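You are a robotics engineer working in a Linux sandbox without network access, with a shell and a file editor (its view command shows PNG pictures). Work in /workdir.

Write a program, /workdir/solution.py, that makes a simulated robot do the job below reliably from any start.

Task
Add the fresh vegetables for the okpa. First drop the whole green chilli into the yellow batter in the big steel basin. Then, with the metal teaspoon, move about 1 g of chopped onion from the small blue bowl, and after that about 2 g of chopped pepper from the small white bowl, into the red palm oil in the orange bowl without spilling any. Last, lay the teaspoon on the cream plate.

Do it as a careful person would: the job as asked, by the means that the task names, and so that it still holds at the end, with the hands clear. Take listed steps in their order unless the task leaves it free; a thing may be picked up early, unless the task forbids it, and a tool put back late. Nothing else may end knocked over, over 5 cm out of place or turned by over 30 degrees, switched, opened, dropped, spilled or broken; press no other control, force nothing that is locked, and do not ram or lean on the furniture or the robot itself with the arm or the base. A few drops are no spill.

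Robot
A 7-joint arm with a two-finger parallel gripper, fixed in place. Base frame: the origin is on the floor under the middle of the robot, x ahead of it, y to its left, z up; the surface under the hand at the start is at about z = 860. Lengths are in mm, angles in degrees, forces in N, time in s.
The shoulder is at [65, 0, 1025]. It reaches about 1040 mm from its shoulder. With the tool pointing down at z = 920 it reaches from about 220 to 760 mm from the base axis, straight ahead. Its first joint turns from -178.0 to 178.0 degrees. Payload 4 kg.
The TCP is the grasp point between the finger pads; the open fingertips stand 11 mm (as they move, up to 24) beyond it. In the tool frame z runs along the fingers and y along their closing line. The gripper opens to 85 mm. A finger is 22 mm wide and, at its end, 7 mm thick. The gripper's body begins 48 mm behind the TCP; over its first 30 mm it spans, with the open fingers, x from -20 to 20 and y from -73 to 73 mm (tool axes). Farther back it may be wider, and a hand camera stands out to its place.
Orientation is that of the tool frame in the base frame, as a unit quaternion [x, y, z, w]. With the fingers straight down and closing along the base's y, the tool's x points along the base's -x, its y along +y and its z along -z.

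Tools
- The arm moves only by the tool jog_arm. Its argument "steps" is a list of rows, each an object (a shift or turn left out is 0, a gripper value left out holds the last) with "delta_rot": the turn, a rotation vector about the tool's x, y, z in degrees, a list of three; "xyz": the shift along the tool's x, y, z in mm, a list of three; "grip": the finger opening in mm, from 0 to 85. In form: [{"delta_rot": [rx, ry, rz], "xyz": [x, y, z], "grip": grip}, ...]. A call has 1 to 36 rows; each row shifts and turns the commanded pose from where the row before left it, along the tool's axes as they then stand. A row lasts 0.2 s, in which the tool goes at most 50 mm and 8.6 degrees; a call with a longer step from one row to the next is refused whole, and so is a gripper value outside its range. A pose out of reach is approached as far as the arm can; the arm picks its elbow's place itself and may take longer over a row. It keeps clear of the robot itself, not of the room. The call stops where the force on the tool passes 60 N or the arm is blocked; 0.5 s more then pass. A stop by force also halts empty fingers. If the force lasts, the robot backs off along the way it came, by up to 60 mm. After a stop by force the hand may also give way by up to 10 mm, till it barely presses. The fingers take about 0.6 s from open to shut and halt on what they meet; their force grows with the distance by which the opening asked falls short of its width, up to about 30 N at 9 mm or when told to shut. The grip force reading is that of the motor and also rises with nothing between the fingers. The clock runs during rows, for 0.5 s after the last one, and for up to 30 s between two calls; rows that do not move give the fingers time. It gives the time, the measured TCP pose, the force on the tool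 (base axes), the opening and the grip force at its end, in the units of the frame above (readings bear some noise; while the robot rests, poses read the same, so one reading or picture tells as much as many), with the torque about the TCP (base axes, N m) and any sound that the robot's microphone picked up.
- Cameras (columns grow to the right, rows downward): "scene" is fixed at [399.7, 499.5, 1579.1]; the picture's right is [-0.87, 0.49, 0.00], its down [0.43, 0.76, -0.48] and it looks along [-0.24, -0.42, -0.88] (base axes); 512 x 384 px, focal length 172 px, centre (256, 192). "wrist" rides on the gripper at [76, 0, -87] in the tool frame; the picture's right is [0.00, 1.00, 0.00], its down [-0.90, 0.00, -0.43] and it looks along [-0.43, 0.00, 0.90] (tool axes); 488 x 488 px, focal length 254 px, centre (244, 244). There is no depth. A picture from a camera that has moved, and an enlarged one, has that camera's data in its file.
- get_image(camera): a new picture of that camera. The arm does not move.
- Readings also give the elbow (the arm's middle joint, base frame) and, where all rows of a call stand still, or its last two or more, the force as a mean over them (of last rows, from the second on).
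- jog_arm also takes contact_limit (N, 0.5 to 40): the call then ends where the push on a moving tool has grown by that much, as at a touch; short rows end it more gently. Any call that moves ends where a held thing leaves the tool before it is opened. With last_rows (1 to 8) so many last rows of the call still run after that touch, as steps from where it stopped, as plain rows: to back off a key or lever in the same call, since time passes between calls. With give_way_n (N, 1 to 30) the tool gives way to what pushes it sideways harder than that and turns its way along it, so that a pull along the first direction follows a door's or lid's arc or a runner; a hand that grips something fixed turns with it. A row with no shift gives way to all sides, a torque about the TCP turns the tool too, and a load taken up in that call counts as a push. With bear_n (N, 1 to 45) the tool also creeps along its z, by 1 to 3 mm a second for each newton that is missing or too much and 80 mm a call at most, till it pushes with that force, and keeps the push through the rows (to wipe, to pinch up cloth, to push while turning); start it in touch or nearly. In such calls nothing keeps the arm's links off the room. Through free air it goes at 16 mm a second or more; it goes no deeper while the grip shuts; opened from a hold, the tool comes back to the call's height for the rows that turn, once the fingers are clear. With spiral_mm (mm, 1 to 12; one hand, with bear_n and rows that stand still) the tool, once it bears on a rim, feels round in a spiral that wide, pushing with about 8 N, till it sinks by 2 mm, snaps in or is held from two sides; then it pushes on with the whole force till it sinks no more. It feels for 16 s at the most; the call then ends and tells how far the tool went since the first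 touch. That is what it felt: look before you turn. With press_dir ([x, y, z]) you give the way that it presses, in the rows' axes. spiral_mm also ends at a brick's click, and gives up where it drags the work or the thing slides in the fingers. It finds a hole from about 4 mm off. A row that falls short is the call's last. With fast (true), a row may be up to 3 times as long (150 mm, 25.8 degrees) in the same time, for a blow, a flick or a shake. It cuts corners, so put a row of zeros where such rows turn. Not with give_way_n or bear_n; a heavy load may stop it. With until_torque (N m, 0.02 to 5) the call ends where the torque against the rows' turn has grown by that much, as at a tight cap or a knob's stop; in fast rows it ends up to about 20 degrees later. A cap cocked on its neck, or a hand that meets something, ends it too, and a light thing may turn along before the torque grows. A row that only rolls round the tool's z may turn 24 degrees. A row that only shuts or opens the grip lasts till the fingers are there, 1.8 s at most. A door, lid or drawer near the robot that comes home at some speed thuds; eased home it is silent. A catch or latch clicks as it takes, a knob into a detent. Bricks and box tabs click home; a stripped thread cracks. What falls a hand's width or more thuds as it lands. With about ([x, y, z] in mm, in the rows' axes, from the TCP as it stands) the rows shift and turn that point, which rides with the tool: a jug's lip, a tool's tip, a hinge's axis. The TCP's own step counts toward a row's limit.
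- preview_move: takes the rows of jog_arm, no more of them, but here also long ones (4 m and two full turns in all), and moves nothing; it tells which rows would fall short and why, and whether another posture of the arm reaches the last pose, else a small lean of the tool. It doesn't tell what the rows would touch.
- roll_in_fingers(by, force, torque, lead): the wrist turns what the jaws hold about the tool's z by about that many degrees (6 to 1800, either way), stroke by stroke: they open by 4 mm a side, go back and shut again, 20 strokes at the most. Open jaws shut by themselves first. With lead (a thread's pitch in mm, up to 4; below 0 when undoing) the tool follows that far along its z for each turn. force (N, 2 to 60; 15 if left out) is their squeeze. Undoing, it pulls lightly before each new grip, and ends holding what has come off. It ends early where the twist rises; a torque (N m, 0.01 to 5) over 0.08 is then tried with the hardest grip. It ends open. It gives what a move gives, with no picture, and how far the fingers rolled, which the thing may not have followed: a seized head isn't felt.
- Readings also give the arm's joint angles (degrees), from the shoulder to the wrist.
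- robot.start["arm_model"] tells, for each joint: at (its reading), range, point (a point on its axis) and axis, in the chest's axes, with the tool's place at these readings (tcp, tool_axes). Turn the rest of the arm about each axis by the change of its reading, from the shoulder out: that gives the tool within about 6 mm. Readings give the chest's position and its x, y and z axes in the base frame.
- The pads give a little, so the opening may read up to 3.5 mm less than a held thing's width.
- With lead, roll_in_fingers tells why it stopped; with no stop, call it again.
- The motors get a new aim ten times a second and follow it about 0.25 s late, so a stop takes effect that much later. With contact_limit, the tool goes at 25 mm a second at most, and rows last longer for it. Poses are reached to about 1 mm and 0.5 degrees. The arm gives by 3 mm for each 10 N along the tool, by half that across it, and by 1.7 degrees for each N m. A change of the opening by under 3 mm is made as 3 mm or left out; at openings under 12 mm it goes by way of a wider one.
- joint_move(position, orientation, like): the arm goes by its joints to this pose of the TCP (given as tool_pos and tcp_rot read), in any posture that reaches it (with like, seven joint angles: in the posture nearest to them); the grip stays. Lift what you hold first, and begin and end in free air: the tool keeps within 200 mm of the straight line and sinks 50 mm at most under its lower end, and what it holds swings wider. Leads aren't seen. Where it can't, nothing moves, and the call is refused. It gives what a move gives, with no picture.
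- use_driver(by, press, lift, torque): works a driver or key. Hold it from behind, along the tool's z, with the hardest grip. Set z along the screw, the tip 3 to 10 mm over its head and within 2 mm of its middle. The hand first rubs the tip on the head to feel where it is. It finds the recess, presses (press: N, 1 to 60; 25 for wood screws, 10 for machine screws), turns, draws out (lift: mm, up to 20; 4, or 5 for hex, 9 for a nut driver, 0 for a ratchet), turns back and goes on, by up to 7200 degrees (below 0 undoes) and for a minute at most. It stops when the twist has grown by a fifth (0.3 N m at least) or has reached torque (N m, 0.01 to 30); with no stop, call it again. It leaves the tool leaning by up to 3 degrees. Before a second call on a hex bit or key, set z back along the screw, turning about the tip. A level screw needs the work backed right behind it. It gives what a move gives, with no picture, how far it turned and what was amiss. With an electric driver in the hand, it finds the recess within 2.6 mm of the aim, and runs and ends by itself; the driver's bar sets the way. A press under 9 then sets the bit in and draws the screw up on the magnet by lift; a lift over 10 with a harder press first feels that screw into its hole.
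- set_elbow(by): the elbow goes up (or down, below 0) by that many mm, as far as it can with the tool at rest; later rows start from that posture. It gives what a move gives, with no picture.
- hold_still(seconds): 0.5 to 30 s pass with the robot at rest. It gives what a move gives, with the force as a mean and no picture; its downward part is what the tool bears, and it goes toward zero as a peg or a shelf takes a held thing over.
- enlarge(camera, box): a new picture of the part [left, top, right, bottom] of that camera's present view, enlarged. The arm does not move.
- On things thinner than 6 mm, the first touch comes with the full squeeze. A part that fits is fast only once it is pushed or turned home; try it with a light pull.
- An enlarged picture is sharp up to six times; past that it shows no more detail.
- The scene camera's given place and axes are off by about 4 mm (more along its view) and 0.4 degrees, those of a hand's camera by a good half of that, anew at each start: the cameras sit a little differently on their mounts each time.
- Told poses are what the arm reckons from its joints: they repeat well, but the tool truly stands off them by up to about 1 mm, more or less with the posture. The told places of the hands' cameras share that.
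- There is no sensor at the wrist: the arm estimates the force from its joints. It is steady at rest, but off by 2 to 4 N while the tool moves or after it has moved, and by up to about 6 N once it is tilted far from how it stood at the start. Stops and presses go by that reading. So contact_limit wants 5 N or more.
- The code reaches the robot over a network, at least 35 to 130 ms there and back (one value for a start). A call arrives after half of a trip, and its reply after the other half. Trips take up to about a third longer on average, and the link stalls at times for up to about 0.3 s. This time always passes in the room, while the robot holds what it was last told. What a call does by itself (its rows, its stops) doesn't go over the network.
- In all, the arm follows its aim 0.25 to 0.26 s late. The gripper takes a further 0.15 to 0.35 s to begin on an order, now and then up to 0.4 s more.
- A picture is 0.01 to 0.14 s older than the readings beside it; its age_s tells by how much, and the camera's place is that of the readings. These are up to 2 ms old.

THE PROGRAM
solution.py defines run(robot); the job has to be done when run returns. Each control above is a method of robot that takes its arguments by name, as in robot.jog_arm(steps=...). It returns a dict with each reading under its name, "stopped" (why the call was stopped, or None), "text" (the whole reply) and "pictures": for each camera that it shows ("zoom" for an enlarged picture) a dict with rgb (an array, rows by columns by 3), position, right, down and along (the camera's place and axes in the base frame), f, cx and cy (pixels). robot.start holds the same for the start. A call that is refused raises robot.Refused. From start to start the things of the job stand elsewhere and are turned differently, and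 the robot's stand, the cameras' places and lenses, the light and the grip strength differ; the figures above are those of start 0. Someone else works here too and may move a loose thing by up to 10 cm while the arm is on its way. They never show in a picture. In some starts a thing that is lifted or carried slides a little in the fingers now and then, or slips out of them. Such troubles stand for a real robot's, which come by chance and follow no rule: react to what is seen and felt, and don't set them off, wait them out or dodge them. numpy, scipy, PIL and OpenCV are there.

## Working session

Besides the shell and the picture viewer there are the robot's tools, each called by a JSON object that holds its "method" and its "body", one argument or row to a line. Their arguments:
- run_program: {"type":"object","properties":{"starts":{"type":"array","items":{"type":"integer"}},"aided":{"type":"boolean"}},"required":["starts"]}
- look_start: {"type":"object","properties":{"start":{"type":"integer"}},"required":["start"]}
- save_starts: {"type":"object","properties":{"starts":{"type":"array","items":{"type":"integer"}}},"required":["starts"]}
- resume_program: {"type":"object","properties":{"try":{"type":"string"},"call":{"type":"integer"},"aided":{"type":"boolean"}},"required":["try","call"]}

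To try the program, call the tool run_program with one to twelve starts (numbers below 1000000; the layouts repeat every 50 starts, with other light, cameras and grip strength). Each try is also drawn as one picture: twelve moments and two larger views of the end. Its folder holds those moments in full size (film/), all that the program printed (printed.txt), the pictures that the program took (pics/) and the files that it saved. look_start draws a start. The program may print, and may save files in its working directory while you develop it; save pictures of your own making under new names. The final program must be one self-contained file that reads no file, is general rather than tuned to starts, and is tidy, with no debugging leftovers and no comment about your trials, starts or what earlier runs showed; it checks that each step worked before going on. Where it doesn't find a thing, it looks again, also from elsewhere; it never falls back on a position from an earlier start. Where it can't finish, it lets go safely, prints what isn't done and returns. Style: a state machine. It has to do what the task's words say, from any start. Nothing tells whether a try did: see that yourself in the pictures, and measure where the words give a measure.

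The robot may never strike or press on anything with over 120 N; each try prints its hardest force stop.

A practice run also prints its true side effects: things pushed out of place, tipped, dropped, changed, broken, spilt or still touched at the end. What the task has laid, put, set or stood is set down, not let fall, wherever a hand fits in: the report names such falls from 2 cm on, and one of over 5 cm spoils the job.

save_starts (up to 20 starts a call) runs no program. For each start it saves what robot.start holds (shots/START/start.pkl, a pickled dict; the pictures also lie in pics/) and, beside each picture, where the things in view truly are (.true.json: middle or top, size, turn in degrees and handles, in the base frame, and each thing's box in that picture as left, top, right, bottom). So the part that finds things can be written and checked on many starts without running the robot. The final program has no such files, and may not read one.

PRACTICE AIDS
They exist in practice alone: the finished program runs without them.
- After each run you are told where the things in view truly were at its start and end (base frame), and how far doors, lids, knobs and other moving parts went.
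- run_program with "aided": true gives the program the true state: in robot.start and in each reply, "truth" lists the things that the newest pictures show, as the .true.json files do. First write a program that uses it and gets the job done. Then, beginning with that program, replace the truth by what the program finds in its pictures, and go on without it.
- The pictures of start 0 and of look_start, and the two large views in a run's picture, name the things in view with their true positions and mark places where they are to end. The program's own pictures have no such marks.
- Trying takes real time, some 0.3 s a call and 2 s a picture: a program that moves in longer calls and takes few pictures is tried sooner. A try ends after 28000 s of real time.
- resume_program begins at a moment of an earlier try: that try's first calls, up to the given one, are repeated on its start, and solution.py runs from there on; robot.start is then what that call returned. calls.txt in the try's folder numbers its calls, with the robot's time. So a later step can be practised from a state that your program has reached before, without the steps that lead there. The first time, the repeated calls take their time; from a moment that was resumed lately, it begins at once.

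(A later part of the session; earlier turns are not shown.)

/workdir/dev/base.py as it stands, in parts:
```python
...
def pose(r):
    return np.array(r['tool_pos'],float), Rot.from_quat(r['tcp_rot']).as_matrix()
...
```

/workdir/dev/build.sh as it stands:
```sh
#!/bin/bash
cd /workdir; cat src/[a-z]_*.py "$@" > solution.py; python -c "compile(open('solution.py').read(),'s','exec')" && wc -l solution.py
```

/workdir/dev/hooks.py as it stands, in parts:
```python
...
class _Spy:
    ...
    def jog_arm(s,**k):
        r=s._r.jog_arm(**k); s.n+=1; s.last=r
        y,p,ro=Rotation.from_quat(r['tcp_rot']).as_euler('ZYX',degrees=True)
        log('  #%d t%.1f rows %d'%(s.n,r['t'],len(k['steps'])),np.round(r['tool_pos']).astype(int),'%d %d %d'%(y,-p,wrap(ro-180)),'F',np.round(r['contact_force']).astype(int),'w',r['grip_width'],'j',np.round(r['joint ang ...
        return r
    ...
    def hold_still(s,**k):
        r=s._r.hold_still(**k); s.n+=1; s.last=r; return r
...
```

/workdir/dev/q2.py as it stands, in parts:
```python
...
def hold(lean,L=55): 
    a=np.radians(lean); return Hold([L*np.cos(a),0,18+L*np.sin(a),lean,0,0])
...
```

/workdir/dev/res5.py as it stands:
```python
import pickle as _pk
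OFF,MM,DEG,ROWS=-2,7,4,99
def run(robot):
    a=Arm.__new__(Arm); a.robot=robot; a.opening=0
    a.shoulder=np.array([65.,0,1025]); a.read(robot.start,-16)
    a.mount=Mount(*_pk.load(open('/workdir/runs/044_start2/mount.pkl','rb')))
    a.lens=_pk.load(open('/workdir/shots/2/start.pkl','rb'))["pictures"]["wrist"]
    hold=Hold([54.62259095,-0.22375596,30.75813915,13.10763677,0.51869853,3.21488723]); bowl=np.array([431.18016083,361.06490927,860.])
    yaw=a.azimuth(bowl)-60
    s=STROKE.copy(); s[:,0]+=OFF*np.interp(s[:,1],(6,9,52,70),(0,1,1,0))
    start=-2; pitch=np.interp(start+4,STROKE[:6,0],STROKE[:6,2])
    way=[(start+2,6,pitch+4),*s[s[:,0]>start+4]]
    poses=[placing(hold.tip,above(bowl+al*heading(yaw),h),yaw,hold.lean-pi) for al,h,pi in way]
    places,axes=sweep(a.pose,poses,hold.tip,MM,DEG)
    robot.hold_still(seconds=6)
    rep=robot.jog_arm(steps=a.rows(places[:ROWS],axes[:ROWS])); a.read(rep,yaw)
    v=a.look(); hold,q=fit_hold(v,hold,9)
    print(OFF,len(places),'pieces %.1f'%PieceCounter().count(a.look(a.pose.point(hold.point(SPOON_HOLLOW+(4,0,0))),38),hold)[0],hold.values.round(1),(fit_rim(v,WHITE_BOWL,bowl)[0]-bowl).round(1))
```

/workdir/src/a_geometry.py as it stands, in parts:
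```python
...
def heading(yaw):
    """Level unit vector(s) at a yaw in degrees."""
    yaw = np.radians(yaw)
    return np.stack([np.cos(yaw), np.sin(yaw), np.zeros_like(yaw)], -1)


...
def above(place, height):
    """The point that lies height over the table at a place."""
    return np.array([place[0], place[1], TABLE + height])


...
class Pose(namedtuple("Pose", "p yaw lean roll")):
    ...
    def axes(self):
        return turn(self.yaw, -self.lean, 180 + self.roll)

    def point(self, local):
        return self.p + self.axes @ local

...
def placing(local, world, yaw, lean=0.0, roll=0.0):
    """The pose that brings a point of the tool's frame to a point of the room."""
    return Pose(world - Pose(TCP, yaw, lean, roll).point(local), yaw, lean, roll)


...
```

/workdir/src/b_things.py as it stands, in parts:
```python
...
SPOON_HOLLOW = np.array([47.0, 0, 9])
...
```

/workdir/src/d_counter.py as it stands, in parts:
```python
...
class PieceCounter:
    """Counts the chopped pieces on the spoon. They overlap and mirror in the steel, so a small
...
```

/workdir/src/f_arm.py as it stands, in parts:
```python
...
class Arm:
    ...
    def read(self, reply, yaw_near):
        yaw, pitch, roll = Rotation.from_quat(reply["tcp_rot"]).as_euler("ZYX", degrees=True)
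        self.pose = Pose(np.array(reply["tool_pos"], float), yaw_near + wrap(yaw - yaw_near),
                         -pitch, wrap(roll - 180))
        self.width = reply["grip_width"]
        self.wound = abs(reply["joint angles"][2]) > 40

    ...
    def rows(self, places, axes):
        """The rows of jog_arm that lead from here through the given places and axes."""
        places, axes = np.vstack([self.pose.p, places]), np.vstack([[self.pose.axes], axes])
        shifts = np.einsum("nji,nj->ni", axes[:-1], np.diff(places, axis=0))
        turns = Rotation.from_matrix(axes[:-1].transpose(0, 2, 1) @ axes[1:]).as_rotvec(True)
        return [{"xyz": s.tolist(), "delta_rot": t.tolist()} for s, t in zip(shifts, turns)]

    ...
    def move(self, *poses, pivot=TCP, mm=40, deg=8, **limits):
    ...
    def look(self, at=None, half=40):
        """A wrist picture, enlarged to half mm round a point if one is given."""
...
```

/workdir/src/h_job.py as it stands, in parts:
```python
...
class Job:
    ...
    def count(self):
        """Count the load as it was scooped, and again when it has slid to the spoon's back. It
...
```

{"method": "resume_program", "body": {
  "try": "044_start2",
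  "call": 164
}}

```text
start 2: the program ran to its end; ended at 275 s after 4 calls; force stops 0; side effects: spilled 2 ml, and the words allow no drop; teaspoon is still touched; something was spilt; picture: runs/077_start2/film.png
truly, at the start (base frame, mm): chilli pepper middle [297.0, 407.0, 866.0], turned -172.0 degrees; steel basin middle [627.0, 643.0, 910.0], turned -146.0 degrees; teaspoon middle [387.0, 86.0, 867.0], turned -168.0 degrees; blue bowl middle [184.0, 634.0, 884.0], turned 24.0 degrees; orange bowl middle [559.0, 219.0, 893.0], turned -45.0 degrees; white bowl middle [431.0, 361.0, 884.0], turned -45.0 degrees; cream plate middle [678.0, -37.0, 879.0], turned -57.0 degrees
truly, at the end (base frame, mm): steel basin middle [627.0, 643.0, 910.0], turned -146.0 degrees; teaspoon middle [388.0, 373.0, 945.0], turned -15.0 degrees; blue bowl middle [186.0, 634.0, 884.0], turned 24.0 degrees; orange bowl middle [559.0, 219.0, 893.0], turned -45.0 degrees; white bowl middle [431.0, 361.0, 884.0], turned -45.0 degrees; cream plate middle [678.0, -37.0, 879.0], turned -57.0 degrees; small green bowl middle [311.0, 750.0, 878.0], turned -45.0 degrees
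-2 28 pieces 0.0 [54.4 -0.3 30.5 12.7  0.3  0.8] [0.  0.1 0. ]
```

{"method": "resume_program", "body": {
  "try": "044_start2",
  "call": 164
}}

```text
start 2: the program ran to its end; ended at 275 s after 4 calls; force stops 0; side effects: spilled 2 ml, and the words allow no drop; teaspoon is still touched; something was spilt; picture: runs/078_start2/film.png
truly, at the start (base frame, mm): chilli pepper middle [297.0, 407.0, 866.0], turned -172.0 degrees; steel basin middle [627.0, 643.0, 910.0], turned -146.0 degrees; teaspoon middle [387.0, 86.0, 867.0], turned -168.0 degrees; blue bowl middle [184.0, 634.0, 884.0], turned 24.0 degrees; orange bowl middle [559.0, 219.0, 893.0], turned -45.0 degrees; white bowl middle [431.0, 361.0, 884.0], turned -45.0 degrees; cream plate middle [678.0, -37.0, 879.0], turned -57.0 degrees
truly, at the end (base frame, mm): steel basin middle [627.0, 643.0, 910.0], turned -146.0 degrees; teaspoon middle [388.0, 373.0, 945.0], turned -15.0 degrees; blue bowl middle [186.0, 634.0, 884.0], turned 24.0 degrees; orange bowl middle [559.0, 219.0, 893.0], turned -45.0 degrees; white bowl middle [431.0, 361.0, 884.0], turned -45.0 degrees; cream plate middle [678.0, -37.0, 879.0], turned -57.0 degrees; small green bowl middle [311.0, 750.0, 878.0], turned -45.0 degrees
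-2 28 pieces 6.8 [54.3 -0.4 30.7 12.9  0.3 -0.3] [ 0.4 -0.5  0. ]
```

```bash
cd /workdir && python - <<'E'
s=open('dev/res5.py').read()
a=s.index("    robot.hold_still(seconds=6)"); b=s.index("    v=a.look(); hold,q")
s=s[:a]+'''    for lo,hi in [(0,13)]+[(k,k+1) for k in range(13,23)]+[(23,99)]:
        rep=robot.jog_arm(steps=a.rows(places[lo:hi],axes[lo:hi])); a.read(rep,yaw); t=a.pose.point(hold.tip)-bowl
        print(hi,'t%.2f'%rep['t'],'tip %.1f %.1f'%(t@heading(yaw),t[2]),rep['joint angles'],rep['grip_width'],rep['gripper_force'])
        if lo and hi<99: a.look(a.pose.point(hold.tip),45)
'''+s[b:]
open('dev/res5b.py','w').write(s)
E
dev/build.sh dev/res5b.py
```

```text
1666 solution.py
```

{"method": "resume_program", "body": {
  "try": "044_start2",
  "call": 164
}}

```text
start 2: the program ran to its end; ended at 277 s after 24 calls; force stops 0; side effects: spilled 2 ml, and the words allow no drop; teaspoon is still touched; something was spilt; picture: runs/079_start2/film.png
truly, at the start (base frame, mm): chilli pepper middle [297.0, 407.0, 866.0], turned -172.0 degrees; steel basin middle [627.0, 643.0, 910.0], turned -146.0 degrees; teaspoon middle [387.0, 86.0, 867.0], turned -168.0 degrees; blue bowl middle [184.0, 634.0, 884.0], turned 24.0 degrees; orange bowl middle [559.0, 219.0, 893.0], turned -45.0 degrees; white bowl middle [431.0, 361.0, 884.0], turned -45.0 degrees; cream plate middle [678.0, -37.0, 879.0], turned -57.0 degrees
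truly, at the end (base frame, mm): steel basin middle [627.0, 643.0, 910.0], turned -146.0 degrees; teaspoon middle [388.0, 373.0, 946.0], turned -15.0 degrees; blue bowl middle [186.0, 634.0, 884.0], turned 24.0 degrees; orange bowl middle [559.0, 219.0, 893.0], turned -45.0 degrees; white bowl middle [431.0, 361.0, 884.0], turned -45.0 degrees; cream plate middle [678.0, -37.0, 879.0], turned -57.0 degrees; small green bowl middle [311.0, 750.0, 878.0], turned -45.0 degrees
13 t264.80 tip 41.1 19.4 [52.4, 36.1, 18.2, 79.5, -18.9, 73.0, -45.6] 6.8 34.8
14 t266.30 tip 41.2 21.9 [53.8, 35.3, 18.7, 80.8, -17.8, 71.4, -46.6] 6.8 35.4
15 t267.30 tip 43.3 27.0 [55.4, 34.2, 19.4, 82.1, -16.7, 69.4, -48.2] 6.8 35.4
16 t268.10 tip 44.7 30.6 [56.8, 33.5, 19.9, 83.0, -15.3, 68.1, -49.0] 6.8 35.1
17 t268.90 tip 43.5 34.8 [59.4, 32.6, 20.9, 84.6, -13.3, 65.9, -51.3] 6.8 35.2
18 t269.80 tip 44.0 40.3 [61.6, 31.8, 21.8, 85.7, -11.4, 64.3, -53.4] 6.8 34.9
19 t271.40 tip 42.4 45.6 [64.8, 30.8, 23.0, 87.7, -8.8, 61.7, -56.4] 6.8 35.0
20 t272.20 tip 43.1 52.9 [68.5, 29.8, 24.6, 89.7, -5.5, 59.1, -60.0] 6.8 35.3
21 t273.10 tip 40.5 57.3 [73.3, 29.4, 27.8, 91.9, -3.3, 56.5, -62.5] 6.8 34.5
22 t273.90 tip 40.9 64.5 [76.3, 29.2, 29.4, 92.9, -0.6, 55.2, -66.0] 6.8 35.1
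23 t274.80 tip 40.2 69.4 [80.2, 29.2, 31.3, 94.6, 2.7, 53.1, -70.1] 6.8 35.8
99 t276.40 tip 24.5 100.4 [89.6, 28.1, 35.5, 96.1, 10.2, 53.7, -79.2] 6.8 35.2
-2 28 pieces 7.8 [56.9 -0.9 27.2 11.7  1.3  9.9] [0.  0.1 0. ]
```

```bash
cd /workdir && python - <<'E'
s=open('dev/res5.py').read().replace("    robot.hold_still(seconds=6)\n","")
s=s.replace("    rep=robot.jog_arm(","    keep=[k for k in range(len(places)) if k<12 or k%2 or k==len(places)-1]; places,axes=places[keep],axes[keep]\n    rep=robot.jog_arm(")
open('dev/res5.py','w').write(s)
E
dev/build.sh dev/res5.py
```

```text
1664 solution.py
```

{"method": "resume_program", "body": {
  "try": "044_start2",
  "call": 164
}}

```text
start 2: the program ran to its end; ended at 267 s after 3 calls; force stops 0; side effects: spilled 2 ml, and the words allow no drop; teaspoon is still touched; something was spilt; picture: runs/080_start2/film.png
truly, at the start (base frame, mm): chilli pepper middle [297.0, 407.0, 866.0], turned -172.0 degrees; steel basin middle [627.0, 643.0, 910.0], turned -146.0 degrees; teaspoon middle [387.0, 86.0, 867.0], turned -168.0 degrees; blue bowl middle [184.0, 634.0, 884.0], turned 24.0 degrees; orange bowl middle [559.0, 219.0, 893.0], turned -45.0 degrees; white bowl middle [431.0, 361.0, 884.0], turned -45.0 degrees; cream plate middle [678.0, -37.0, 879.0], turned -57.0 degrees
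truly, at the end (base frame, mm): steel basin middle [627.0, 643.0, 910.0], turned -146.0 degrees; teaspoon middle [388.0, 373.0, 945.0], turned -15.0 degrees; blue bowl middle [186.0, 634.0, 884.0], turned 24.0 degrees; orange bowl middle [559.0, 219.0, 893.0], turned -45.0 degrees; white bowl middle [431.0, 361.0, 884.0], turned -45.0 degrees; cream plate middle [678.0, -37.0, 879.0], turned -57.0 degrees; small green bowl middle [311.0, 750.0, 878.0], turned -45.0 degrees
-2 20 pieces 9.4 [54.5 -0.  32.4 13.7  0.4  3.7] [0.  0.3 0. ]
```

{"method": "resume_program", "body": {
  "try": "044_start2",
  "call": 164
}}

```text
start 2: the program ran to its end; ended at 267 s after 3 calls; force stops 0; side effects: spilled 2 ml, and the words allow no drop; teaspoon is still touched; something was spilt; picture: runs/081_start2/film.png
truly, at the start (base frame, mm): chilli pepper middle [297.0, 407.0, 866.0], turned -172.0 degrees; steel basin middle [627.0, 643.0, 910.0], turned -146.0 degrees; teaspoon middle [387.0, 86.0, 867.0], turned -168.0 degrees; blue bowl middle [184.0, 634.0, 884.0], turned 24.0 degrees; orange bowl middle [559.0, 219.0, 893.0], turned -45.0 degrees; white bowl middle [431.0, 361.0, 884.0], turned -45.0 degrees; cream plate middle [678.0, -37.0, 879.0], turned -57.0 degrees
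truly, at the end (base frame, mm): steel basin middle [627.0, 643.0, 910.0], turned -146.0 degrees; teaspoon middle [389.0, 372.0, 945.0], turned -15.0 degrees; blue bowl middle [186.0, 634.0, 884.0], turned 24.0 degrees; orange bowl middle [559.0, 219.0, 893.0], turned -45.0 degrees; white bowl middle [431.0, 361.0, 884.0], turned -45.0 degrees; cream plate middle [678.0, -37.0, 879.0], turned -57.0 degrees; small green bowl middle [311.0, 750.0, 878.0], turned -45.0 degrees
-2 20 pieces 5.6 [54.2 -0.2 30.4 12.5  0.2 -0.1] [-0.   0.2  0. ]
```

{"method": "resume_program", "body": {
  "try": "044_start2",
  "call": 164
}}

```text
start 2: the program ran to its end; ended at 267 s after 3 calls; force stops 0; side effects: spilled 2 ml, and the words allow no drop; teaspoon is still touched; something was spilt; picture: runs/082_start2/film.png
truly, at the start (base frame, mm): chilli pepper middle [297.0, 407.0, 866.0], turned -172.0 degrees; steel basin middle [627.0, 643.0, 910.0], turned -146.0 degrees; teaspoon middle [387.0, 86.0, 867.0], turned -168.0 degrees; blue bowl middle [184.0, 634.0, 884.0], turned 24.0 degrees; orange bowl middle [559.0, 219.0, 893.0], turned -45.0 degrees; white bowl middle [431.0, 361.0, 884.0], turned -45.0 degrees; cream plate middle [678.0, -37.0, 879.0], turned -57.0 degrees
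truly, at the end (base frame, mm): steel basin middle [627.0, 643.0, 910.0], turned -146.0 degrees; teaspoon middle [389.0, 372.0, 945.0], turned -15.0 degrees; blue bowl middle [186.0, 634.0, 884.0], turned 24.0 degrees; orange bowl middle [559.0, 219.0, 893.0], turned -45.0 degrees; white bowl middle [431.0, 361.0, 884.0], turned -45.0 degrees; cream plate middle [678.0, -37.0, 879.0], turned -57.0 degrees; small green bowl middle [311.0, 750.0, 878.0], turned -45.0 degrees
-2 20 pieces 5.6 [54.2 -0.2 30.4 12.5  0.2 -0.1] [-0.   0.2  0. ]
```

```bash
cd /workdir && cp dev/res5.py dev/res5c.py && cat >> dev/res5c.py <<'E'
    def at(h,pi=-8,al=25): return placing(hold.tip,above(bowl+al*heading(yaw),h),yaw,hold.lean-pi)
    for base in (90,55):
      for v in (50,35,25,20,15,10,6):
        a.move(at(base+10),at(base),mm=15,deg=5)
        a.move(at(base+2.5*v),mm=v/5+.01)
        n=PieceCounter().count(a.look(a.pose.point(hold.point(SPOON_HOLLOW+(4,0,0))),38),hold)[0]
        print(base,v,'%.1f'%n,end=' | ')
        if n<.5: return
E
dev/build.sh dev/res5c.py
```

```text
1672 solution.py
```

{"method": "resume_program", "body": {
  "try": "044_start2",
  "call": 164
}}

```text
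start 2: the program ran to its end; ended at 334 s after 45 calls; force stops 0; side effects: spilled 2 ml, and the words allow no drop; teaspoon is still touched; something was spilt; picture: runs/083_start2/film.png
truly, at the start (base frame, mm): chilli pepper middle [297.0, 407.0, 866.0], turned -172.0 degrees; steel basin middle [627.0, 643.0, 910.0], turned -146.0 degrees; teaspoon middle [387.0, 86.0, 867.0], turned -168.0 degrees; blue bowl middle [184.0, 634.0, 884.0], turned 24.0 degrees; orange bowl middle [559.0, 219.0, 893.0], turned -45.0 degrees; white bowl middle [431.0, 361.0, 884.0], turned -45.0 degrees; cream plate middle [678.0, -37.0, 879.0], turned -57.0 degrees
truly, at the end (base frame, mm): steel basin middle [627.0, 643.0, 910.0], turned -146.0 degrees; teaspoon middle [388.0, 374.0, 922.0], turned -15.0 degrees; blue bowl middle [186.0, 634.0, 884.0], turned 24.0 degrees; orange bowl middle [559.0, 219.0, 893.0], turned -45.0 degrees; white bowl middle [450.0, 356.0, 884.0], turned -45.0 degrees; cream plate middle [678.0, -37.0, 879.0], turned -57.0 degrees; small green bowl middle [311.0, 750.0, 878.0], turned -45.0 degrees; wrapped seasoning cube middle [240.0, 799.0, 865.0], turned -33.0 degrees
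-2 20 pieces 5.6 [54.2 -0.2 30.4 12.5  0.2 -0.1] [-0.   0.2  0. ]
90 50 5.9 | 90 35 5.8 | 90 25 5.8 | 90 20 5.7 | 90 15 5.8 | 90 10 5.8 | 90 6 5.7 | 55 50 5.7 | 55 35 5.9 | 55 25 5.8 | 55 20 5.7 | 55 15 5.7 | 55 10 6.0 | 55 6 6.5 |
```

```bash
cd /workdir && ls && wc -l src/* && cat dev/build.sh && cat src/a_geometry.py src/b_things.py
```

```text
data
dev
pics
runs
shots
solution.py
src
start0
   96 src/a_geometry.py
   66 src/b_things.py
  337 src/c_vision.py
   49 src/d_counter.py
  233 src/f_arm.py
  132 src/g_finder.py
  511 src/h_job.py
  222 src/i_weights.py
 1646 total
#!/bin/bash
cd /workdir; cat src/[a-z]_*.py "$@" > solution.py; python -c "compile(open('solution.py').read(),'s','exec')" && wc -l solution.py
import base64
from collections import Counter, namedtuple
from contextlib import suppress
from enum import Enum

import cv2
import numpy as np
from numpy.lib.stride_tricks import sliding_window_view
from scipy.optimize import minimize
from scipy.spatial.transform import Rotation

TABLE = 860.0
UP = np.array([0.0, 0.0, 1.0])
TCP = np.zeros(3)


# ---------------------------------------------------------------- geometry

def heading(yaw):
    """Level unit vector(s) at a yaw in degrees."""
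    yaw = np.radians(yaw)
    return np.stack([np.cos(yaw), np.sin(yaw), np.zeros_like(yaw)], -1)


def bearing(vector):
    return np.degrees(np.arctan2(vector[..., 1], vector[..., 0]))


def wrap(angle):
    return (angle + 180) % 360 - 180


def ramp(x, low, high):
    return np.clip((x - low) / (high - low), 0, 1)


def above(place, height):
    """The point that lies height over the table at a place."""
    return np.array([place[0], place[1], TABLE + height])


def apart(a, b):
    return np.hypot(a[..., 0] - b[..., 0], a[..., 1] - b[..., 1])


def circle(radius, height, count):
    return radius * heading(np.arange(count) * 360 / count) + height * UP


def lattice(*axes):
    """Every combination of the values on the axes, one a row."""
    return np.stack(np.meshgrid(*axes, indexing="ij"), -1).reshape(-1, len(axes)).astype(float)


def turn(yaw, pitch=0.0, roll=0.0):
    angles = np.stack(np.broadcast_arrays(yaw, pitch, roll), -1)
    return Rotation.from_euler("ZYX", angles, degrees=True).as_matrix()


class Pose(namedtuple("Pose", "p yaw lean roll")):
    """A tool pose. The camera's side faces yaw, and lean tips the fingers that way."""

    @property
    def axes(self):
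        return turn(self.yaw, -self.lean, 180 + self.roll)

    def point(self, local):
        return self.p + self.axes @ local

    def raised(self, by):
        return self._replace(p=self.p + by * UP)


def placing(local, world, yaw, lean=0.0, roll=0.0):
    """The pose that brings a point of the tool's frame to a point of the room."""
    return Pose(world - Pose(TCP, yaw, lean, roll).point(local), yaw, lean, roll)


def tipped(local, world, yaw, lean, toward, angle):
    """As placing, with the fingers tipped by a further angle toward a bearing."""
    more = angle * heading(toward - yaw)
    return placing(local, world, yaw, lean + more[0], more[1])


def sweep(start, poses, pivot, mm, deg):
    """Places and axes of the tool in steps along the poses, the pivot going straight."""
    marks = [np.r_[pose.point(pivot), pose[1:]] for pose in (start, *poses)]
    steps = []
    for a, b in zip(marks, marks[1:]):
        shift, angle = np.linalg.norm((b - a)[:3]), np.linalg.norm((b - a)[3:])
        travel = shift + np.radians(angle) * np.linalg.norm(pivot)
        count = int(max(shift / mm, angle / deg, travel / 48)) + 1
        steps.append(np.linspace(a, b, count + 1)[1:])
    steps = np.vstack(steps)
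    axes = turn(steps[:, 3], -steps[:, 4], 180 + steps[:, 5])
    return steps[:, :3] - axes @ pivot, axes


# ---------------------------------------------------------------- the things

Tint = namedtuple("Tint", "hue spread saturation")
YELLOW, ORANGE, RED = Tint(47, 12, 0.5), Tint(38, 13, 0.45), Tint(2, 20, 0.4)
BLUE, PURPLE, GREEN = Tint(212, 22, 0.35), Tint(305, 45, 0.13), Tint(105, 35, 0.35)
PINK = Tint(315, 35, 0.25)
PALE = None

# wall: radius and height of the inner wall from floor to rim; fill: those of the contents.
Dish = namedtuple("Dish", "name wall wall_tint fill fill_tint")
SMALL_WALL = ((30, 3.5), (39.5, 10), (44, 16), (50.5, 30), (57, 49))
BASIN = Dish("steel basin", ((105, 3), (138, 92), (150, 100)), YELLOW, (110, 45), YELLOW)
BLUE_BOWL = Dish("blue bowl", SMALL_WALL, BLUE, (38, 15), PURPLE)
WHITE_BOWL = Dish("white bowl", SMALL_WALL, PALE, (38, 15), RED)
OIL_BOWL = Dish("orange bowl", ((28, 3), (62, 28), (93, 67)), ORANGE, (40, 15), RED)
PLATE = Dish("cream plate", ((55, 3.5), (75, 22), (100, 38)), PALE, (55, 4), PALE)
DISHES = (BASIN, BLUE_BOWL, WHITE_BOWL, OIL_BOWL, PLATE)

Thing = Enum("Thing", "CHILLI SPOON")
CHILLI_HEIGHT = 7.0

# The teaspoon at rest: place along it, half width and height of its edge.
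SPOON_EDGE = np.array([
    (-70, 0, 1.5), (-69, 2.8, 1.5), (-67.5, 3.9, 1.5), (-65, 4.6, 1.5), (-50, 4.3, 2.5),
    (-30, 3.75, 5.5), (-10, 2.85, 9), (10, 2.1, 12.5), (17, 2.05, 13.2), (21, 2.4, 13),
    (25.1, 3.4, 12.5), (26.1, 5.6, 12.3), (27.1, 7.25, 12.2), (29.2, 9.2, 12), (32.3, 11.15, 11.6),
    (35.3, 12.5, 11.2), (39.4, 13.75, 10.7), (43.5, 14.3, 10.2), (47.6, 14.35, 9.6),
    (51.7, 13.85, 9.1), (55.8, 12.7, 8.6), (59.8, 11.25, 8.1), (63.9, 9.3, 7.5), (67, 7.05, 7.2),
    (69, 5, 6.8), (70.1, 3.5, 6.6), (70.3, 0, 6.5)])
SPOON_TIP = np.array([70.3, 0, 6.5])
SPOON_HOLLOW = np.array([47.0, 0, 9])
SPOON_UNDERSIDE = np.array([(-70, 0), (-52, 0.5), (-30, 4), (17, 12), (25, 11), (33, 4), (47, 0),
                            (60, 2), (70, 5.5)])
SPOON_BALANCE = 8
SPOON_HANDLE = np.array([(-67.0, 0, 1), (-52, 0, 1.5), (-36, 0, 4), (10, 0, 11)])


def spoon_outline(step):
    """Points round the spoon's edge, closest together at its ends, and the edge's way at each."""
    pieces = np.linalg.norm(np.diff(SPOON_EDGE, axis=0), axis=1)
    length = np.r_[0, np.cumsum(pieces * np.interp(SPOON_EDGE[1:, 0], (-65, -50, 17, 25, 67, 70),
                                                   (2, 0.3, 0.3, 1, 1, 1.5)))]
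    at = np.arange(step / 3, length[-1], step)
    here, ahead = (np.stack([np.interp(at + d, length, column) for column in SPOON_EDGE.T], -1)
                   for d in (0, 0.3))
    way = (ahead - here) / np.linalg.norm(ahead - here, axis=1, keepdims=True)
    return np.vstack([here, here * (1, -1, 1)]), np.vstack([way, way * (1, -1, 1)])


def ground(points, dishes):
    """The height of what a falling spoon would come to rest on at each of the points."""
    return np.max([np.interp(apart(points, place), *np.vstack([dish.wall, np.add(
        dish.wall[-1], (3, 0))]).T, right=0) for dish, place in dishes.items()], 0)


def resting(places, yaw, dishes):
    """The height and the pitch at which the spoon would rest at each place, among the dishes."""
    span, pitches = np.arange(-69, 70, 3), np.arange(-42, 43, 3)
    floor = ground(places[:, None] + np.outer(span, heading(yaw)), dishes)
    underside = [np.insert(SPOON_UNDERSIDE, 1, 0, 1) @ axes.T for axes in turn(0, pitches)]
    heights = np.array([(floor - np.interp(span, *line.T[::2], np.inf, np.inf)).max(1)
                        for line in underside])
    lowest = np.argmin(heights - SPOON_BALANCE * np.sin(np.radians(pitches))[:, None], 0)
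    return heights[lowest, np.arange(len(places))], pitches[lowest]
```

```bash
cd /workdir && cat src/h_job.py
```

```text
# ---------------------------------------------------------------- the job

# Portions are measured by counting pieces, to within a slack of so many.
Portion = namedtuple("Portion", "name source grams piece_grams slack")
PORTIONS = (Portion("onion", BLUE_BOWL, 1.0, 0.145, 0.6),
            Portion("pepper", WHITE_BOWL, 2.0, 0.123, 1.0))
MOST_PIECES = 8.5

# Ways of the spoon's tip: its place from the middle of the dish, height, pitch and any roll.
STROKE = np.array([(-20, 6, 52), (-10, 6, 48), (0, 6, 44), (10, 6, 41), (20, 6, 38),
                   (28, 6.5, 34), (33, 9, 31), (37, 12, 28), (41, 17, 25), (44, 23, 21),
                   (46, 30, 17), (46, 40, 12), (44, 52, 5), (40, 70, -5), (25, 100, -12)], float)
CARRY_PITCH = -14
SETTLE = ((22, 125, -32), (22, 125, -32), (22, 125, CARRY_PITCH))
TIPPINGS = ((48, 76), (56, 76), (64, 76), (72, 76), (80, 62), (100, 62), (100, 50))

CHILLI_GRIP = 10
HEEL = np.array([-11.0, 0, 24])
GRASP_ALONG = -18
SPOON_ON_PLATE = 10

State = Enum("State", """SURVEY PICK_CHILLI DROP_CHILLI PICK_SPOON NUDGE_SPOON FETCH_SPOON SCOOP
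    COUNT POUR PUT_BACK NEXT_PORTION SET_DOWN LAY_SPOON CHECK RECOVER MAKE_ROOM GIVE_UP END""")
PATIENCE = {State.PICK_SPOON: 36, State.NUDGE_SPOON: 22, State.SCOOP: 70, State.COUNT: 50,
            State.POUR: 35, State.PUT_BACK: 45, State.SET_DOWN: 24, State.RECOVER: 16}
REMEDIES = {NoWay: State.MAKE_ROOM, Missing: State.GIVE_UP}
FROM_AFAR = (State.PICK_CHILLI, State.DROP_CHILLI, State.PICK_SPOON, State.SCOOP, State.SET_DOWN,
             State.LAY_SPOON, State.FETCH_SPOON)


class Job:
    """The state machine. Each state does one step, checks it and names the state to follow."""

    def __init__(self, robot):
        self.arm = Arm(robot)
        self.planner = Planner(self.arm)
        self.finder = Finder(self.arm, self.planner)
        self.counter = PieceCounter()
        self.visits = Counter()
        self.held, self.homes = None, {}
        self.hold_clear = self.chilli_added = self.spoon_laid = self.load_fell = False
        self.hampered = self.spoon_fell = False
        self.yaw = self.tilt = 0
        self.source = None
        self.portions = list(PORTIONS)
        self.added = Counter()
        self.load, self.load_fits = 0, False
        self.stuck = self.tippings = 0
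        self.tracks, self.stroke_per_piece = [], 4.0

    def run(self):
        state = State.SURVEY
        while state is not State.END:
            self.visits[state] += 1
            if self.visits[state] > PATIENCE.get(state, 8):
                state = State.GIVE_UP
            try:
                if self.arm.wound and state in FROM_AFAR:
                    self.arm.straighten()
                state = getattr(self, state.name.lower())()
            except (Trouble, self.arm.robot.Refused) as trouble:
                print(f"{state.name}: {trouble}")
                state = REMEDIES.get(type(trouble), State.RECOVER)
        self.report()

    def due(self):
        """The state that follows from what is done and what is in the hand."""
        if not self.planner.dishes:
            return State.SURVEY
        if not self.chilli_added:
            return State.DROP_CHILLI if self.held else State.PICK_CHILLI
        if self.spoon_fell:
            return State.FETCH_SPOON
        if not self.held:
            return State.CHECK if self.visits[State.CHECK] else State.PICK_SPOON
        if self.load is None:
            return State.COUNT
        if self.load:
            return State.POUR if self.load_fits else State.PUT_BACK
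        if self.portions and self.wanted < self.slack:
            return State.NEXT_PORTION
        if self.hampered:
            return State.SET_DOWN
        if not self.portions:
            return State.LAY_SPOON
        hold = self.planner.hold
        fit = np.linalg.norm(hold.hollow - hold.pinch) > 47 and -9 < hold.lean < 33
        return State.SCOOP if fit and self.hold_clear else State.SET_DOWN

    def survey(self):
        self.arm.straighten()
        views = self.finder.survey()
        for thing in Thing:
            for lie in self.finder.guesses(thing, views)[:1]:
                self.finder.lies[thing] = lie
        return State.PICK_CHILLI

    # ---- the chilli

    def pick_chilli(self):
        arm = self.arm
        arm.grip(28)
        place, yaw = self.finder.chilli()
        options = []
        for skew, end, angle in lattice((-18, 0, 18), (0, 180), range(0, 36, 2)):
            pose = tipped(FINGERTIP, place, arm.yaw_at(place, yaw + end + skew), 0,
                          arm.azimuth(place), angle)
            lift = 0.7 + abs(pose.axes[2, :2]) @ (11, 14)
            cost = 3 * lift + abs(skew) / 6 + abs(pose.yaw - arm.pose.yaw) / 200
            options.append((cost, [pose.raised(130), pose.raised(lift + 30), pose.raised(lift)]))
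        over, near, down = self.planner.choose(options, place)
        self.planner.go(over)
        arm.move(near)
        view = arm.look()
        spine = place + CHILLI_HEIGHT * UP + np.outer(np.arange(-15, 16, 3), heading(yaw))
        if view.sample(view.tinted(GREEN), spine[None]).mean() < 0.35:
            raise Trouble("the chilli is no longer under the fingers")
        arm.move(down, contact_limit=15)
        arm.grip(CHILLI_GRIP)
        if not arm.holding:
            raise Trouble("the fingers missed the chilli")
        self.held = Thing.CHILLI
        self.homes.setdefault(Thing.CHILLI, (place, yaw))
        arm.move(down.raised(140), mm=25)
        return State.DROP_CHILLI

    def drop_chilli(self):
        arm = self.arm
        self.planner.face(self.planner.dishes[BASIN] + 60 * UP)
        if not self.finder.dish_is_there(BASIN, arm.look()):
            self.finder.seek_dish(BASIN)
        middle = self.planner.dishes[BASIN]
        azimuth, level = arm.azimuth(middle), BASIN.fill[1]
        options = []
        for twist, angle, short in lattice(range(-150, 151, 30), range(0, 46, 5), (0, 25, 50)):
            spot = above(middle - short * heading(azimuth), level + 22)
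            pose = tipped(FINGERTIP, spot, azimuth + twist, 0, azimuth, angle)
            cost = angle / 8 + short / 15 + abs(pose.yaw - arm.pose.yaw) / 60
            options.append((cost, [pose.raised(70), pose]))
        over, down = self.planner.choose(options, middle)
        self.planner.go(over)
        view = arm.look()
        batter = down.point(FINGERTIP) + circle(45, -22, 24)
        batter = batter[view.sees(batter)]
        if not arm.holding or view.sample(view.tinted(YELLOW), batter[None]).mean() < 0.6:
            raise Trouble("the chilli is not over the batter")
        arm.move(down, mm=25)
        arm.grip(38)
        arm.move(over)
        arm.grip(CHILLI_GRIP)
        if arm.holding:
            raise Trouble("the chilli is still in the fingers")
        self.held, self.chilli_added = None, True
        return State.PICK_SPOON

    # ---- the spoon in the hand

    def pick_spoon(self):
        arm = self.arm
        arm.grip(20)
        place, yaw = self.finder.spoon()
        may_nudge = self.visits[State.NUDGE_SPOON] < 0.6 * self.visits[State.PICK_SPOON]
        if may_nudge and self.way_into_the_open(place, yaw, 0).any():
            return State.NUDGE_SPOON

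        def grasp(lean):
            down = placing(HEEL, above(place + GRASP_ALONG * heading(yaw), 0.7), yaw, lean)
            return [down.raised(90), down.raised(30), down]

        over, near, _ = self.planner.choose([(abs(lean - 12), grasp(lean))
                                             for lean in (12, 6, 17, 0, 22)])
        self.planner.go(over)
        arm.move(near)
        place, yaw, roll, quality = fit_spoon(arm.look(), place, yaw)
        if quality < CLEAR_HOLD:
            raise Trouble("the teaspoon is no longer under the fingers")
        self.finder.lies[Thing.SPOON] = place, yaw
        if may_nudge and abs(roll) > 5.5:
            arm.move(over)
            return State.NUDGE_SPOON
        self.homes.setdefault(Thing.SPOON, (place, yaw))
        self.close_on_spoon(grasp(near.lean)[-1], place, yaw)
        self.hampered = False
        return self.lift_spoon()

    def fetch_spoon(self):
        """Take a spoon that has fallen onto a dish wherever its handle is free."""
        arm, dishes = self.arm, self.planner.dishes
        arm.grip(22)
        found = self.finder.propped_spoon()
        if found is None:
            self.spoon_fell = False
            return State.PICK_SPOON
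        place, yaw, pitch = found
        options = []
        for along, lean in lattice(range(-58, 3, 5), range(-12, 49, 12)):
            height = np.interp(along, SPOON_EDGE[:, 0], SPOON_EDGE[:, 2]) - 9
            heel = place + turn(yaw, pitch) @ (along, 0, height)
            lift = max(TABLE + 1 + ground(heel, dishes) - heel[2], 0)
            down = placing(HEEL, heel + lift * UP, arm.yaw_at(place, yaw), lean - pitch)
            if lift < 6:
                options.append((lift + abs(along - GRASP_ALONG) / 20 + abs(lean - 12) / 8,
                                [down.raised(100), down.raised(30), down]))
        over, near, down = self.planner.choose(options)
        self.planner.go(over)
        arm.move(near)
        self.close_on_spoon(down, place, yaw, pitch)
        self.spoon_fell, self.hampered = False, True
        for dish in (BLUE_BOWL, WHITE_BOWL, OIL_BOWL):
            if apart(place + SPOON_HOLLOW[0] * heading(yaw), dishes[dish]) < dish.wall[-1][0]:
                self.source, self.load, self.load_fits = dish, 1, False
        return self.lift_spoon()

    def close_on_spoon(self, down, place, yaw, pitch=0):
        arm = self.arm
        arm.move(down, contact_limit=15)
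        arm.grip(0)
        if not (arm.holding and arm.width < 11):
            raise Trouble("the fingers missed the teaspoon's handle")
        hollow = (place + turn(yaw, pitch) @ SPOON_HOLLOW - arm.pose.p) @ arm.pose.axes
        self.held = Thing.SPOON
        self.planner.carry(Hold([hollow[0], 0, hollow[2], arm.pose.lean + pitch, 0, 0]))

    def lift_spoon(self):
        self.arm.move(self.arm.pose.raised(120), mm=20)
        self.follow_spoon(self.arm.look())
        return self.due()

    def nudge_spoon(self):
        """Press the handle flat, for a spoon that is taken askew turns in the fingers, and slide
        the spoon from any dish that is in the hand's way."""
        arm = self.arm
        place, yaw = self.finder.lies[Thing.SPOON]
        shift = self.way_into_the_open(place, yaw, 8)
        options = []
        for along, skew, lean in lattice((-52, -42), range(-180, 180, 45), (6, -6, 24, -24)):
            down = placing(FINGERTIP, above(place + along * heading(yaw), 1.5),
                           arm.yaw_at(place, yaw + skew), lean)
            cost = along / 10 + abs(lean) / 3 + abs(skew) / 45 + abs(down.yaw - arm.pose.yaw) / 90
            options.append((cost, [down.raised(120), down.raised(14), down]))
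        over, near, down = self.planner.choose(options)
        arm.grip(0)
        self.planner.go(over)
        arm.move(near)
        arm.lower(down)
        if shift.any():
            arm.move(down._replace(p=down.p + shift), mm=6)
        self.finder.lies[Thing.SPOON] = place + shift, yaw
        arm.move(arm.pose.raised(14), arm.pose.raised(120), mm=25)
        return State.PICK_SPOON

    def way_into_the_open(self, place, yaw, spare):
        """The least shift that brings the lying spoon from under the rims and gives the hand
        room beside its handle. A shift toward the robot, where the table ends, counts more."""
        span = np.arange(-80, 81, 8)
        shifts = lattice(span, span, [0])
        points = (place + shifts)[:, None] + np.outer((GRASP_ALONG, -65, 25, 65), heading(yaw))
        lack = sum(np.maximum(rim + spare + np.array([0.9 * top, 8, 8, 8]) - apart(points, at), 0)
                   for dish, at in self.planner.dishes.items() for rim, top in dish.wall[-1:])
        inward = np.maximum(self.arm.radius(place) - self.arm.radius(place + shifts), 0)
        return shifts[np.argmin(4 * lack.sum(1) + np.linalg.norm(shifts, axis=1) + inward)]

    def follow_spoon(self, view):
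        """Note how the spoon sits in the fingers, where it may have slid."""
        if not self.arm.holding:
            raise Trouble("the teaspoon has left the fingers")
        hold, quality = fit_hold(view, self.planner.hold, 9)
        if quality < CLEAR_HOLD + 0.1:
            hold, quality = fit_hold(view, self.planner.hold, 27)
        self.hold_clear = quality > CLEAR_HOLD and abs(hold.roll) < 8.5 and self.arm.width > 4
        if quality > CLEAR_HOLD - 0.1:
            self.planner.carry(hold)

    def spoon_poses(self, place, way, yaw, tilt=0):
        """The poses that lead the spoon's tip along a way that is reckoned from a place."""
        hold = self.planner.hold
        return [placing(hold.tip, above(place + along * heading(yaw), height), yaw,
                        hold.lean - pitch, tilt + sum(roll)) for along, height, pitch, *roll in way]

    def steer(self, dish, way, **pace):
        poses = self.spoon_poses(self.planner.dishes[dish], way, self.yaw, self.tilt)
        self.arm.move(*poses, pivot=self.planner.hold.tip, **pace)

    def approach(self, dish, ways, cost=lambda yaw: 0):
        """Choose a side and one of the ways, which are in order of liking, and go along its
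        first two marks. Gives the rest of it, or None if dish or spoon are not as planned.
        A far dish is reached with the hand tilted outward."""
        arm, planner = self.arm, self.planner
        place, tip = planner.dishes[dish], planner.hold.tip
        azimuth, options, choices = arm.azimuth(place), [], []
        tilts = (0, 8, 16, 24) if arm.radius(place) > 590 else (0,)
        for twist, tilt, rank in lattice(range(-160, 161, 10), tilts, range(len(ways))):
            choices.append((ways[int(rank)], azimuth + twist, -tilt * np.sign(twist)))
            options.append((cost(azimuth + twist) + rank + tilt / 3
                            + abs(azimuth + twist - arm.pose.yaw) / 200,
                            self.spoon_poses(place, *choices[-1])))
        poses = planner.choose(options, place, tip)
        way, self.yaw, self.tilt = choices[[option[1] is poses for option in options].index(True)]
        planner.go(poses[0], 30)
        arm.move(poses[1], pivot=tip, mm=15, deg=5)
        view = arm.look()
        self.follow_spoon(view)
        there = self.finder.dish_is_there(dish, view)
        if there and apart(planner.dishes[dish], place) < 10 \
                and np.linalg.norm(planner.hold.tip - tip) < 7:
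            return way[2:]
        self.steer(dish, way[:1], mm=15, deg=5)
        if not there:
            self.finder.seek_dish(dish)
        return None

    # ---- the portions

    @property
    def wanted(self):
        """How many pieces of the present portion are still to go."""
        portion = self.portions[0]
        return portion.grams / portion.piece_grams - self.added[portion.name]

    @property
    def slack(self):
        return self.portions[0].slack + 0.1 * max(len(self.tracks) - 8, 0)

    def scoop(self):
        """Draw the spoon through the bowl, the further the more pieces are wanted, and along
        another track than before."""
        self.source = self.portions[0].source
        start = 28 - np.clip(self.stroke_per_piece * min(self.wanted, 5), 2, 30)
        pitch = np.interp(start + 4, STROKE[:6, 0], STROKE[:6, 2])
        way = [(10, 110, 0), (10, 75, 0), (start - 8, 58, pitch + 12), (start - 8, 24, pitch + 10),
               (start + 2, 6, pitch + 4), *STROKE[STROKE[:, 0] > min(start + 4, 24)], *SETTLE]
        way = self.approach(self.source, [way], lambda yaw: sum(
            3 * np.exp(-(wrap(yaw - track) / 35) ** 2) for track in self.tracks[-6:]))
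        if way and self.due() is State.SCOOP:
            self.steer(self.source, way[:2])
            self.tracks.append(self.yaw)
            self.load = None
            self.steer(self.source, way[2:-len(SETTLE)], mm=7, deg=4)
        return self.due()

    def pieces_on_spoon(self):
        """How many loose pieces are on the spoon, and how many of them on its front."""
        arm = self.arm
        self.follow_spoon(arm.look())
        hold = self.planner.hold
        view = arm.look(arm.pose.point(hold.point(SPOON_HOLLOW + (4, 0, 0))), 38)
        return np.subtract(self.counter.count(view, hold), self.stuck)

    def count(self):
        """Count the load as it was scooped, and again when it has slid to the spoon's back. It
        is carried only if it is not too much, the counts agree and no piece hangs on the tip."""
        scooped, _ = self.pieces_on_spoon()
        self.steer(self.source, SETTLE, mm=15, deg=5)
        settled, hanging = self.pieces_on_spoon()
        self.load = (scooped + 3 * settled) / 4 if settled > 0.5 else 0
        self.load_fits = (self.hold_clear and abs(scooped - settled) < 1.4 and hanging < 0.3
                          and self.load < min(self.wanted + self.slack, MOST_PIECES))
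        shortfall = (min(self.wanted, 5) + 1.5) / (max(self.load, 0) + 1.5)
        self.stroke_per_piece = np.clip(self.stroke_per_piece * np.sqrt(shortfall), 2, 12)
        return self.due()

    def tip_out(self, dish):
        """Tip the load into the dish, and roll off sideways what that has left on the spoon.
        Gives the number of pieces that have left it."""
        rim = dish.wall[-1][1]
        if self.tippings % 2:
            side = 70 if self.tippings == 1 else -70
            ways = [((25, rim + 30, 0), (25, rim + rise, 10, roll), (25, rim + rise + 5, 20, roll),
                     (25, rim + rise, 10, roll), (25, 115, 0))
                    for rise in (25, 40, 60) for roll in (side, -side)]
        else:
            ways = [((5, rim + 20, 0), (-15, low + 2, 30), (-20, low, 48), (-20, height, pitch),
                     (-10, low + 50, 40))
                    for height, pitch in TIPPINGS for low in [40 if pitch > 70 else height - 8]]
        way = self.approach(dish, [((15, 115, CARRY_PITCH), *way, (15, 115, 0)) for way in ways])
        if not way:
            return 0
        self.steer(dish, way[:3], mm=15, deg=5)
        self.steer(dish, way[3:])
        self.tippings += 1
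        before, left = self.load or 0, self.pieces_on_spoon()[0]
        self.load = left
        if left < 0.5 or self.tippings > 3:
            left = round(left)
            self.stuck = max(self.stuck + left, 0)
            self.load = self.tippings = 0
        return before - left

    def pour(self):
        self.added[self.portions[0].name] += self.tip_out(OIL_BOWL)
        return self.due()

    def put_back(self):
        self.tip_out(self.source)
        return self.due()

    def next_portion(self):
        self.portions.pop(0)
        self.tracks, self.stroke_per_piece = [], 3.2
        return self.due()

    # ---- letting go

    def release(self, down):
        """Lower what is held to that pose, let go of it and draw the hand away."""
        arm = self.arm
        arm.lower(down.raised(max(TABLE + 0.7 - down.point(HEEL)[2], 0)))
        arm.grip(arm.width + 14)
        self.held = None
        self.planner.carry(None)
        arm.move(arm.pose.raised(30), mm=10)
        arm.move(arm.pose.raised(90))

    def set_down(self):
        """Put what is held back where it lay, so that it can be taken afresh."""
        arm = self.arm
        place, yaw = self.homes[self.held]

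        def down(yaw):
            if self.held is Thing.CHILLI:
                return tipped(FINGERTIP, above(place, 8), yaw, 0, arm.azimuth(place), 12)
            return self.spoon_poses(place, [(SPOON_TIP[0], SPOON_TIP[2] + 2, 0)], yaw)[0]

        downs = [down(arm.yaw_at(place, yaw + skew)) for skew in (0, -15, 15, -30, 30, 180)]
        over, near = self.planner.choose([(rank, [pose.raised(110), pose.raised(25)])
                                          for rank, pose in enumerate(downs)])
        self.planner.go(over, 30)
        arm.move(near, mm=25)
        if self.held is Thing.SPOON:
            self.follow_spoon(arm.look())
        self.finder.lies[self.held] = place, near.yaw
        self.release(down(near.yaw))
        return self.due()

    def lay_spoon(self):
        tip, height = SPOON_TIP[0], SPOON_TIP[2] + SPOON_ON_PLATE + 3
        if not self.approach(PLATE, [((tip, 120, 0), (tip, 60, 0), (tip, height + 12, 0))]):
            return State.LAY_SPOON
        self.release(*self.spoon_poses(self.planner.dishes[PLATE], [(tip, height, 0)], self.yaw,
                                       self.tilt))
        return State.CHECK

    def check(self):
        """See that the spoon lies on the plate, from one side after another."""
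        arm, plate = self.arm, self.planner.dishes[PLATE]
        sides = self.yaw + np.array([0, -30, 30]) + 50 * (self.visits[State.CHECK] - 1)
        self.planner.face(plate, [arm.yaw_at(plate, side) for side in sides])
        view = arm.look(plate, 125)
        place, *_, quality = fit_spoon(view, plate + SPOON_ON_PLATE * UP, self.yaw, 14)
        self.spoon_laid = (quality > 0.4 and self.finder.dish_is_there(PLATE, view)
                           and apart(place, self.planner.dishes[PLATE]) < 30)
        return State.END if self.spoon_laid or self.visits[State.CHECK] > 2 else State.CHECK

    # ---- when things go wrong

    def recover(self):
        """Feel what is still in the fingers, and rise clear."""
        arm = self.arm
        arm.rest()
        if self.held and not arm.holding:
            place, dishes = above(arm.pose.point(FINGERTIP), 0), self.planner.dishes
            self.finder.lies[self.held] = place, arm.pose.yaw
            self.chilli_added |= apart(place, dishes[BASIN]) < 100
            self.spoon_fell = self.held is Thing.SPOON
            self.load_fell |= self.load != 0 and apart(place, dishes[self.source]) > 90
            self.held, self.load, self.tippings = None, 0, 0
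            self.planner.carry(None)
        if not self.held:
            arm.grip(max(arm.width, 26))
        if arm.pose.p[2] < TABLE + 150:
            lean = self.planner.hold.lean - CARRY_PITCH if self.planner.hold else arm.pose.lean
            with suppress(NoWay):
                arm.move(arm.pose.raised(30), mm=10)
                arm.move(arm.pose._replace(p=above(arm.pose.p, 180), lean=lean), mm=20, deg=5)
        return self.due()

    def make_room(self):
        """The arm has no way to go on: give up the load, or else the posture or the hold."""
        self.recover()
        if self.load and self.load_fits:
            self.load_fits = False
        else:
            self.hampered = not self.arm.wound
            self.arm.straighten()
        return self.due()

    def give_up(self):
        """Put the load back and set down what is held, with two tries for each."""
        for step in (self.put_back, self.put_back, self.set_down, self.set_down):
            with suppress(Trouble, self.arm.robot.Refused):
                self.recover()
                if self.held and (self.load != 0 or step == self.set_down):
                    step()
        return State.END

    def report(self):
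        for portion in PORTIONS:
            grams = self.added[portion.name] * portion.piece_grams
            print(f"{portion.name}: about {grams:.2f} g of {portion.grams:g} g in the oil")
        undone = ["the chilli is not in the batter"] * (not self.chilli_added)
        undone += [f"the {portion.name} is not all in the oil" for portion in self.portions]
        undone += ["the teaspoon was not seen on the plate"] * (not self.spoon_laid)
        undone += ["a piece is stuck on the teaspoon"] * bool(self.stuck)
        undone += ["a spoonful fell with the teaspoon"] * bool(self.load_fell)
        print("Not done: " + "; ".join(undone) if undone else "Done.")


def run(robot):
    Job(robot).run()
```

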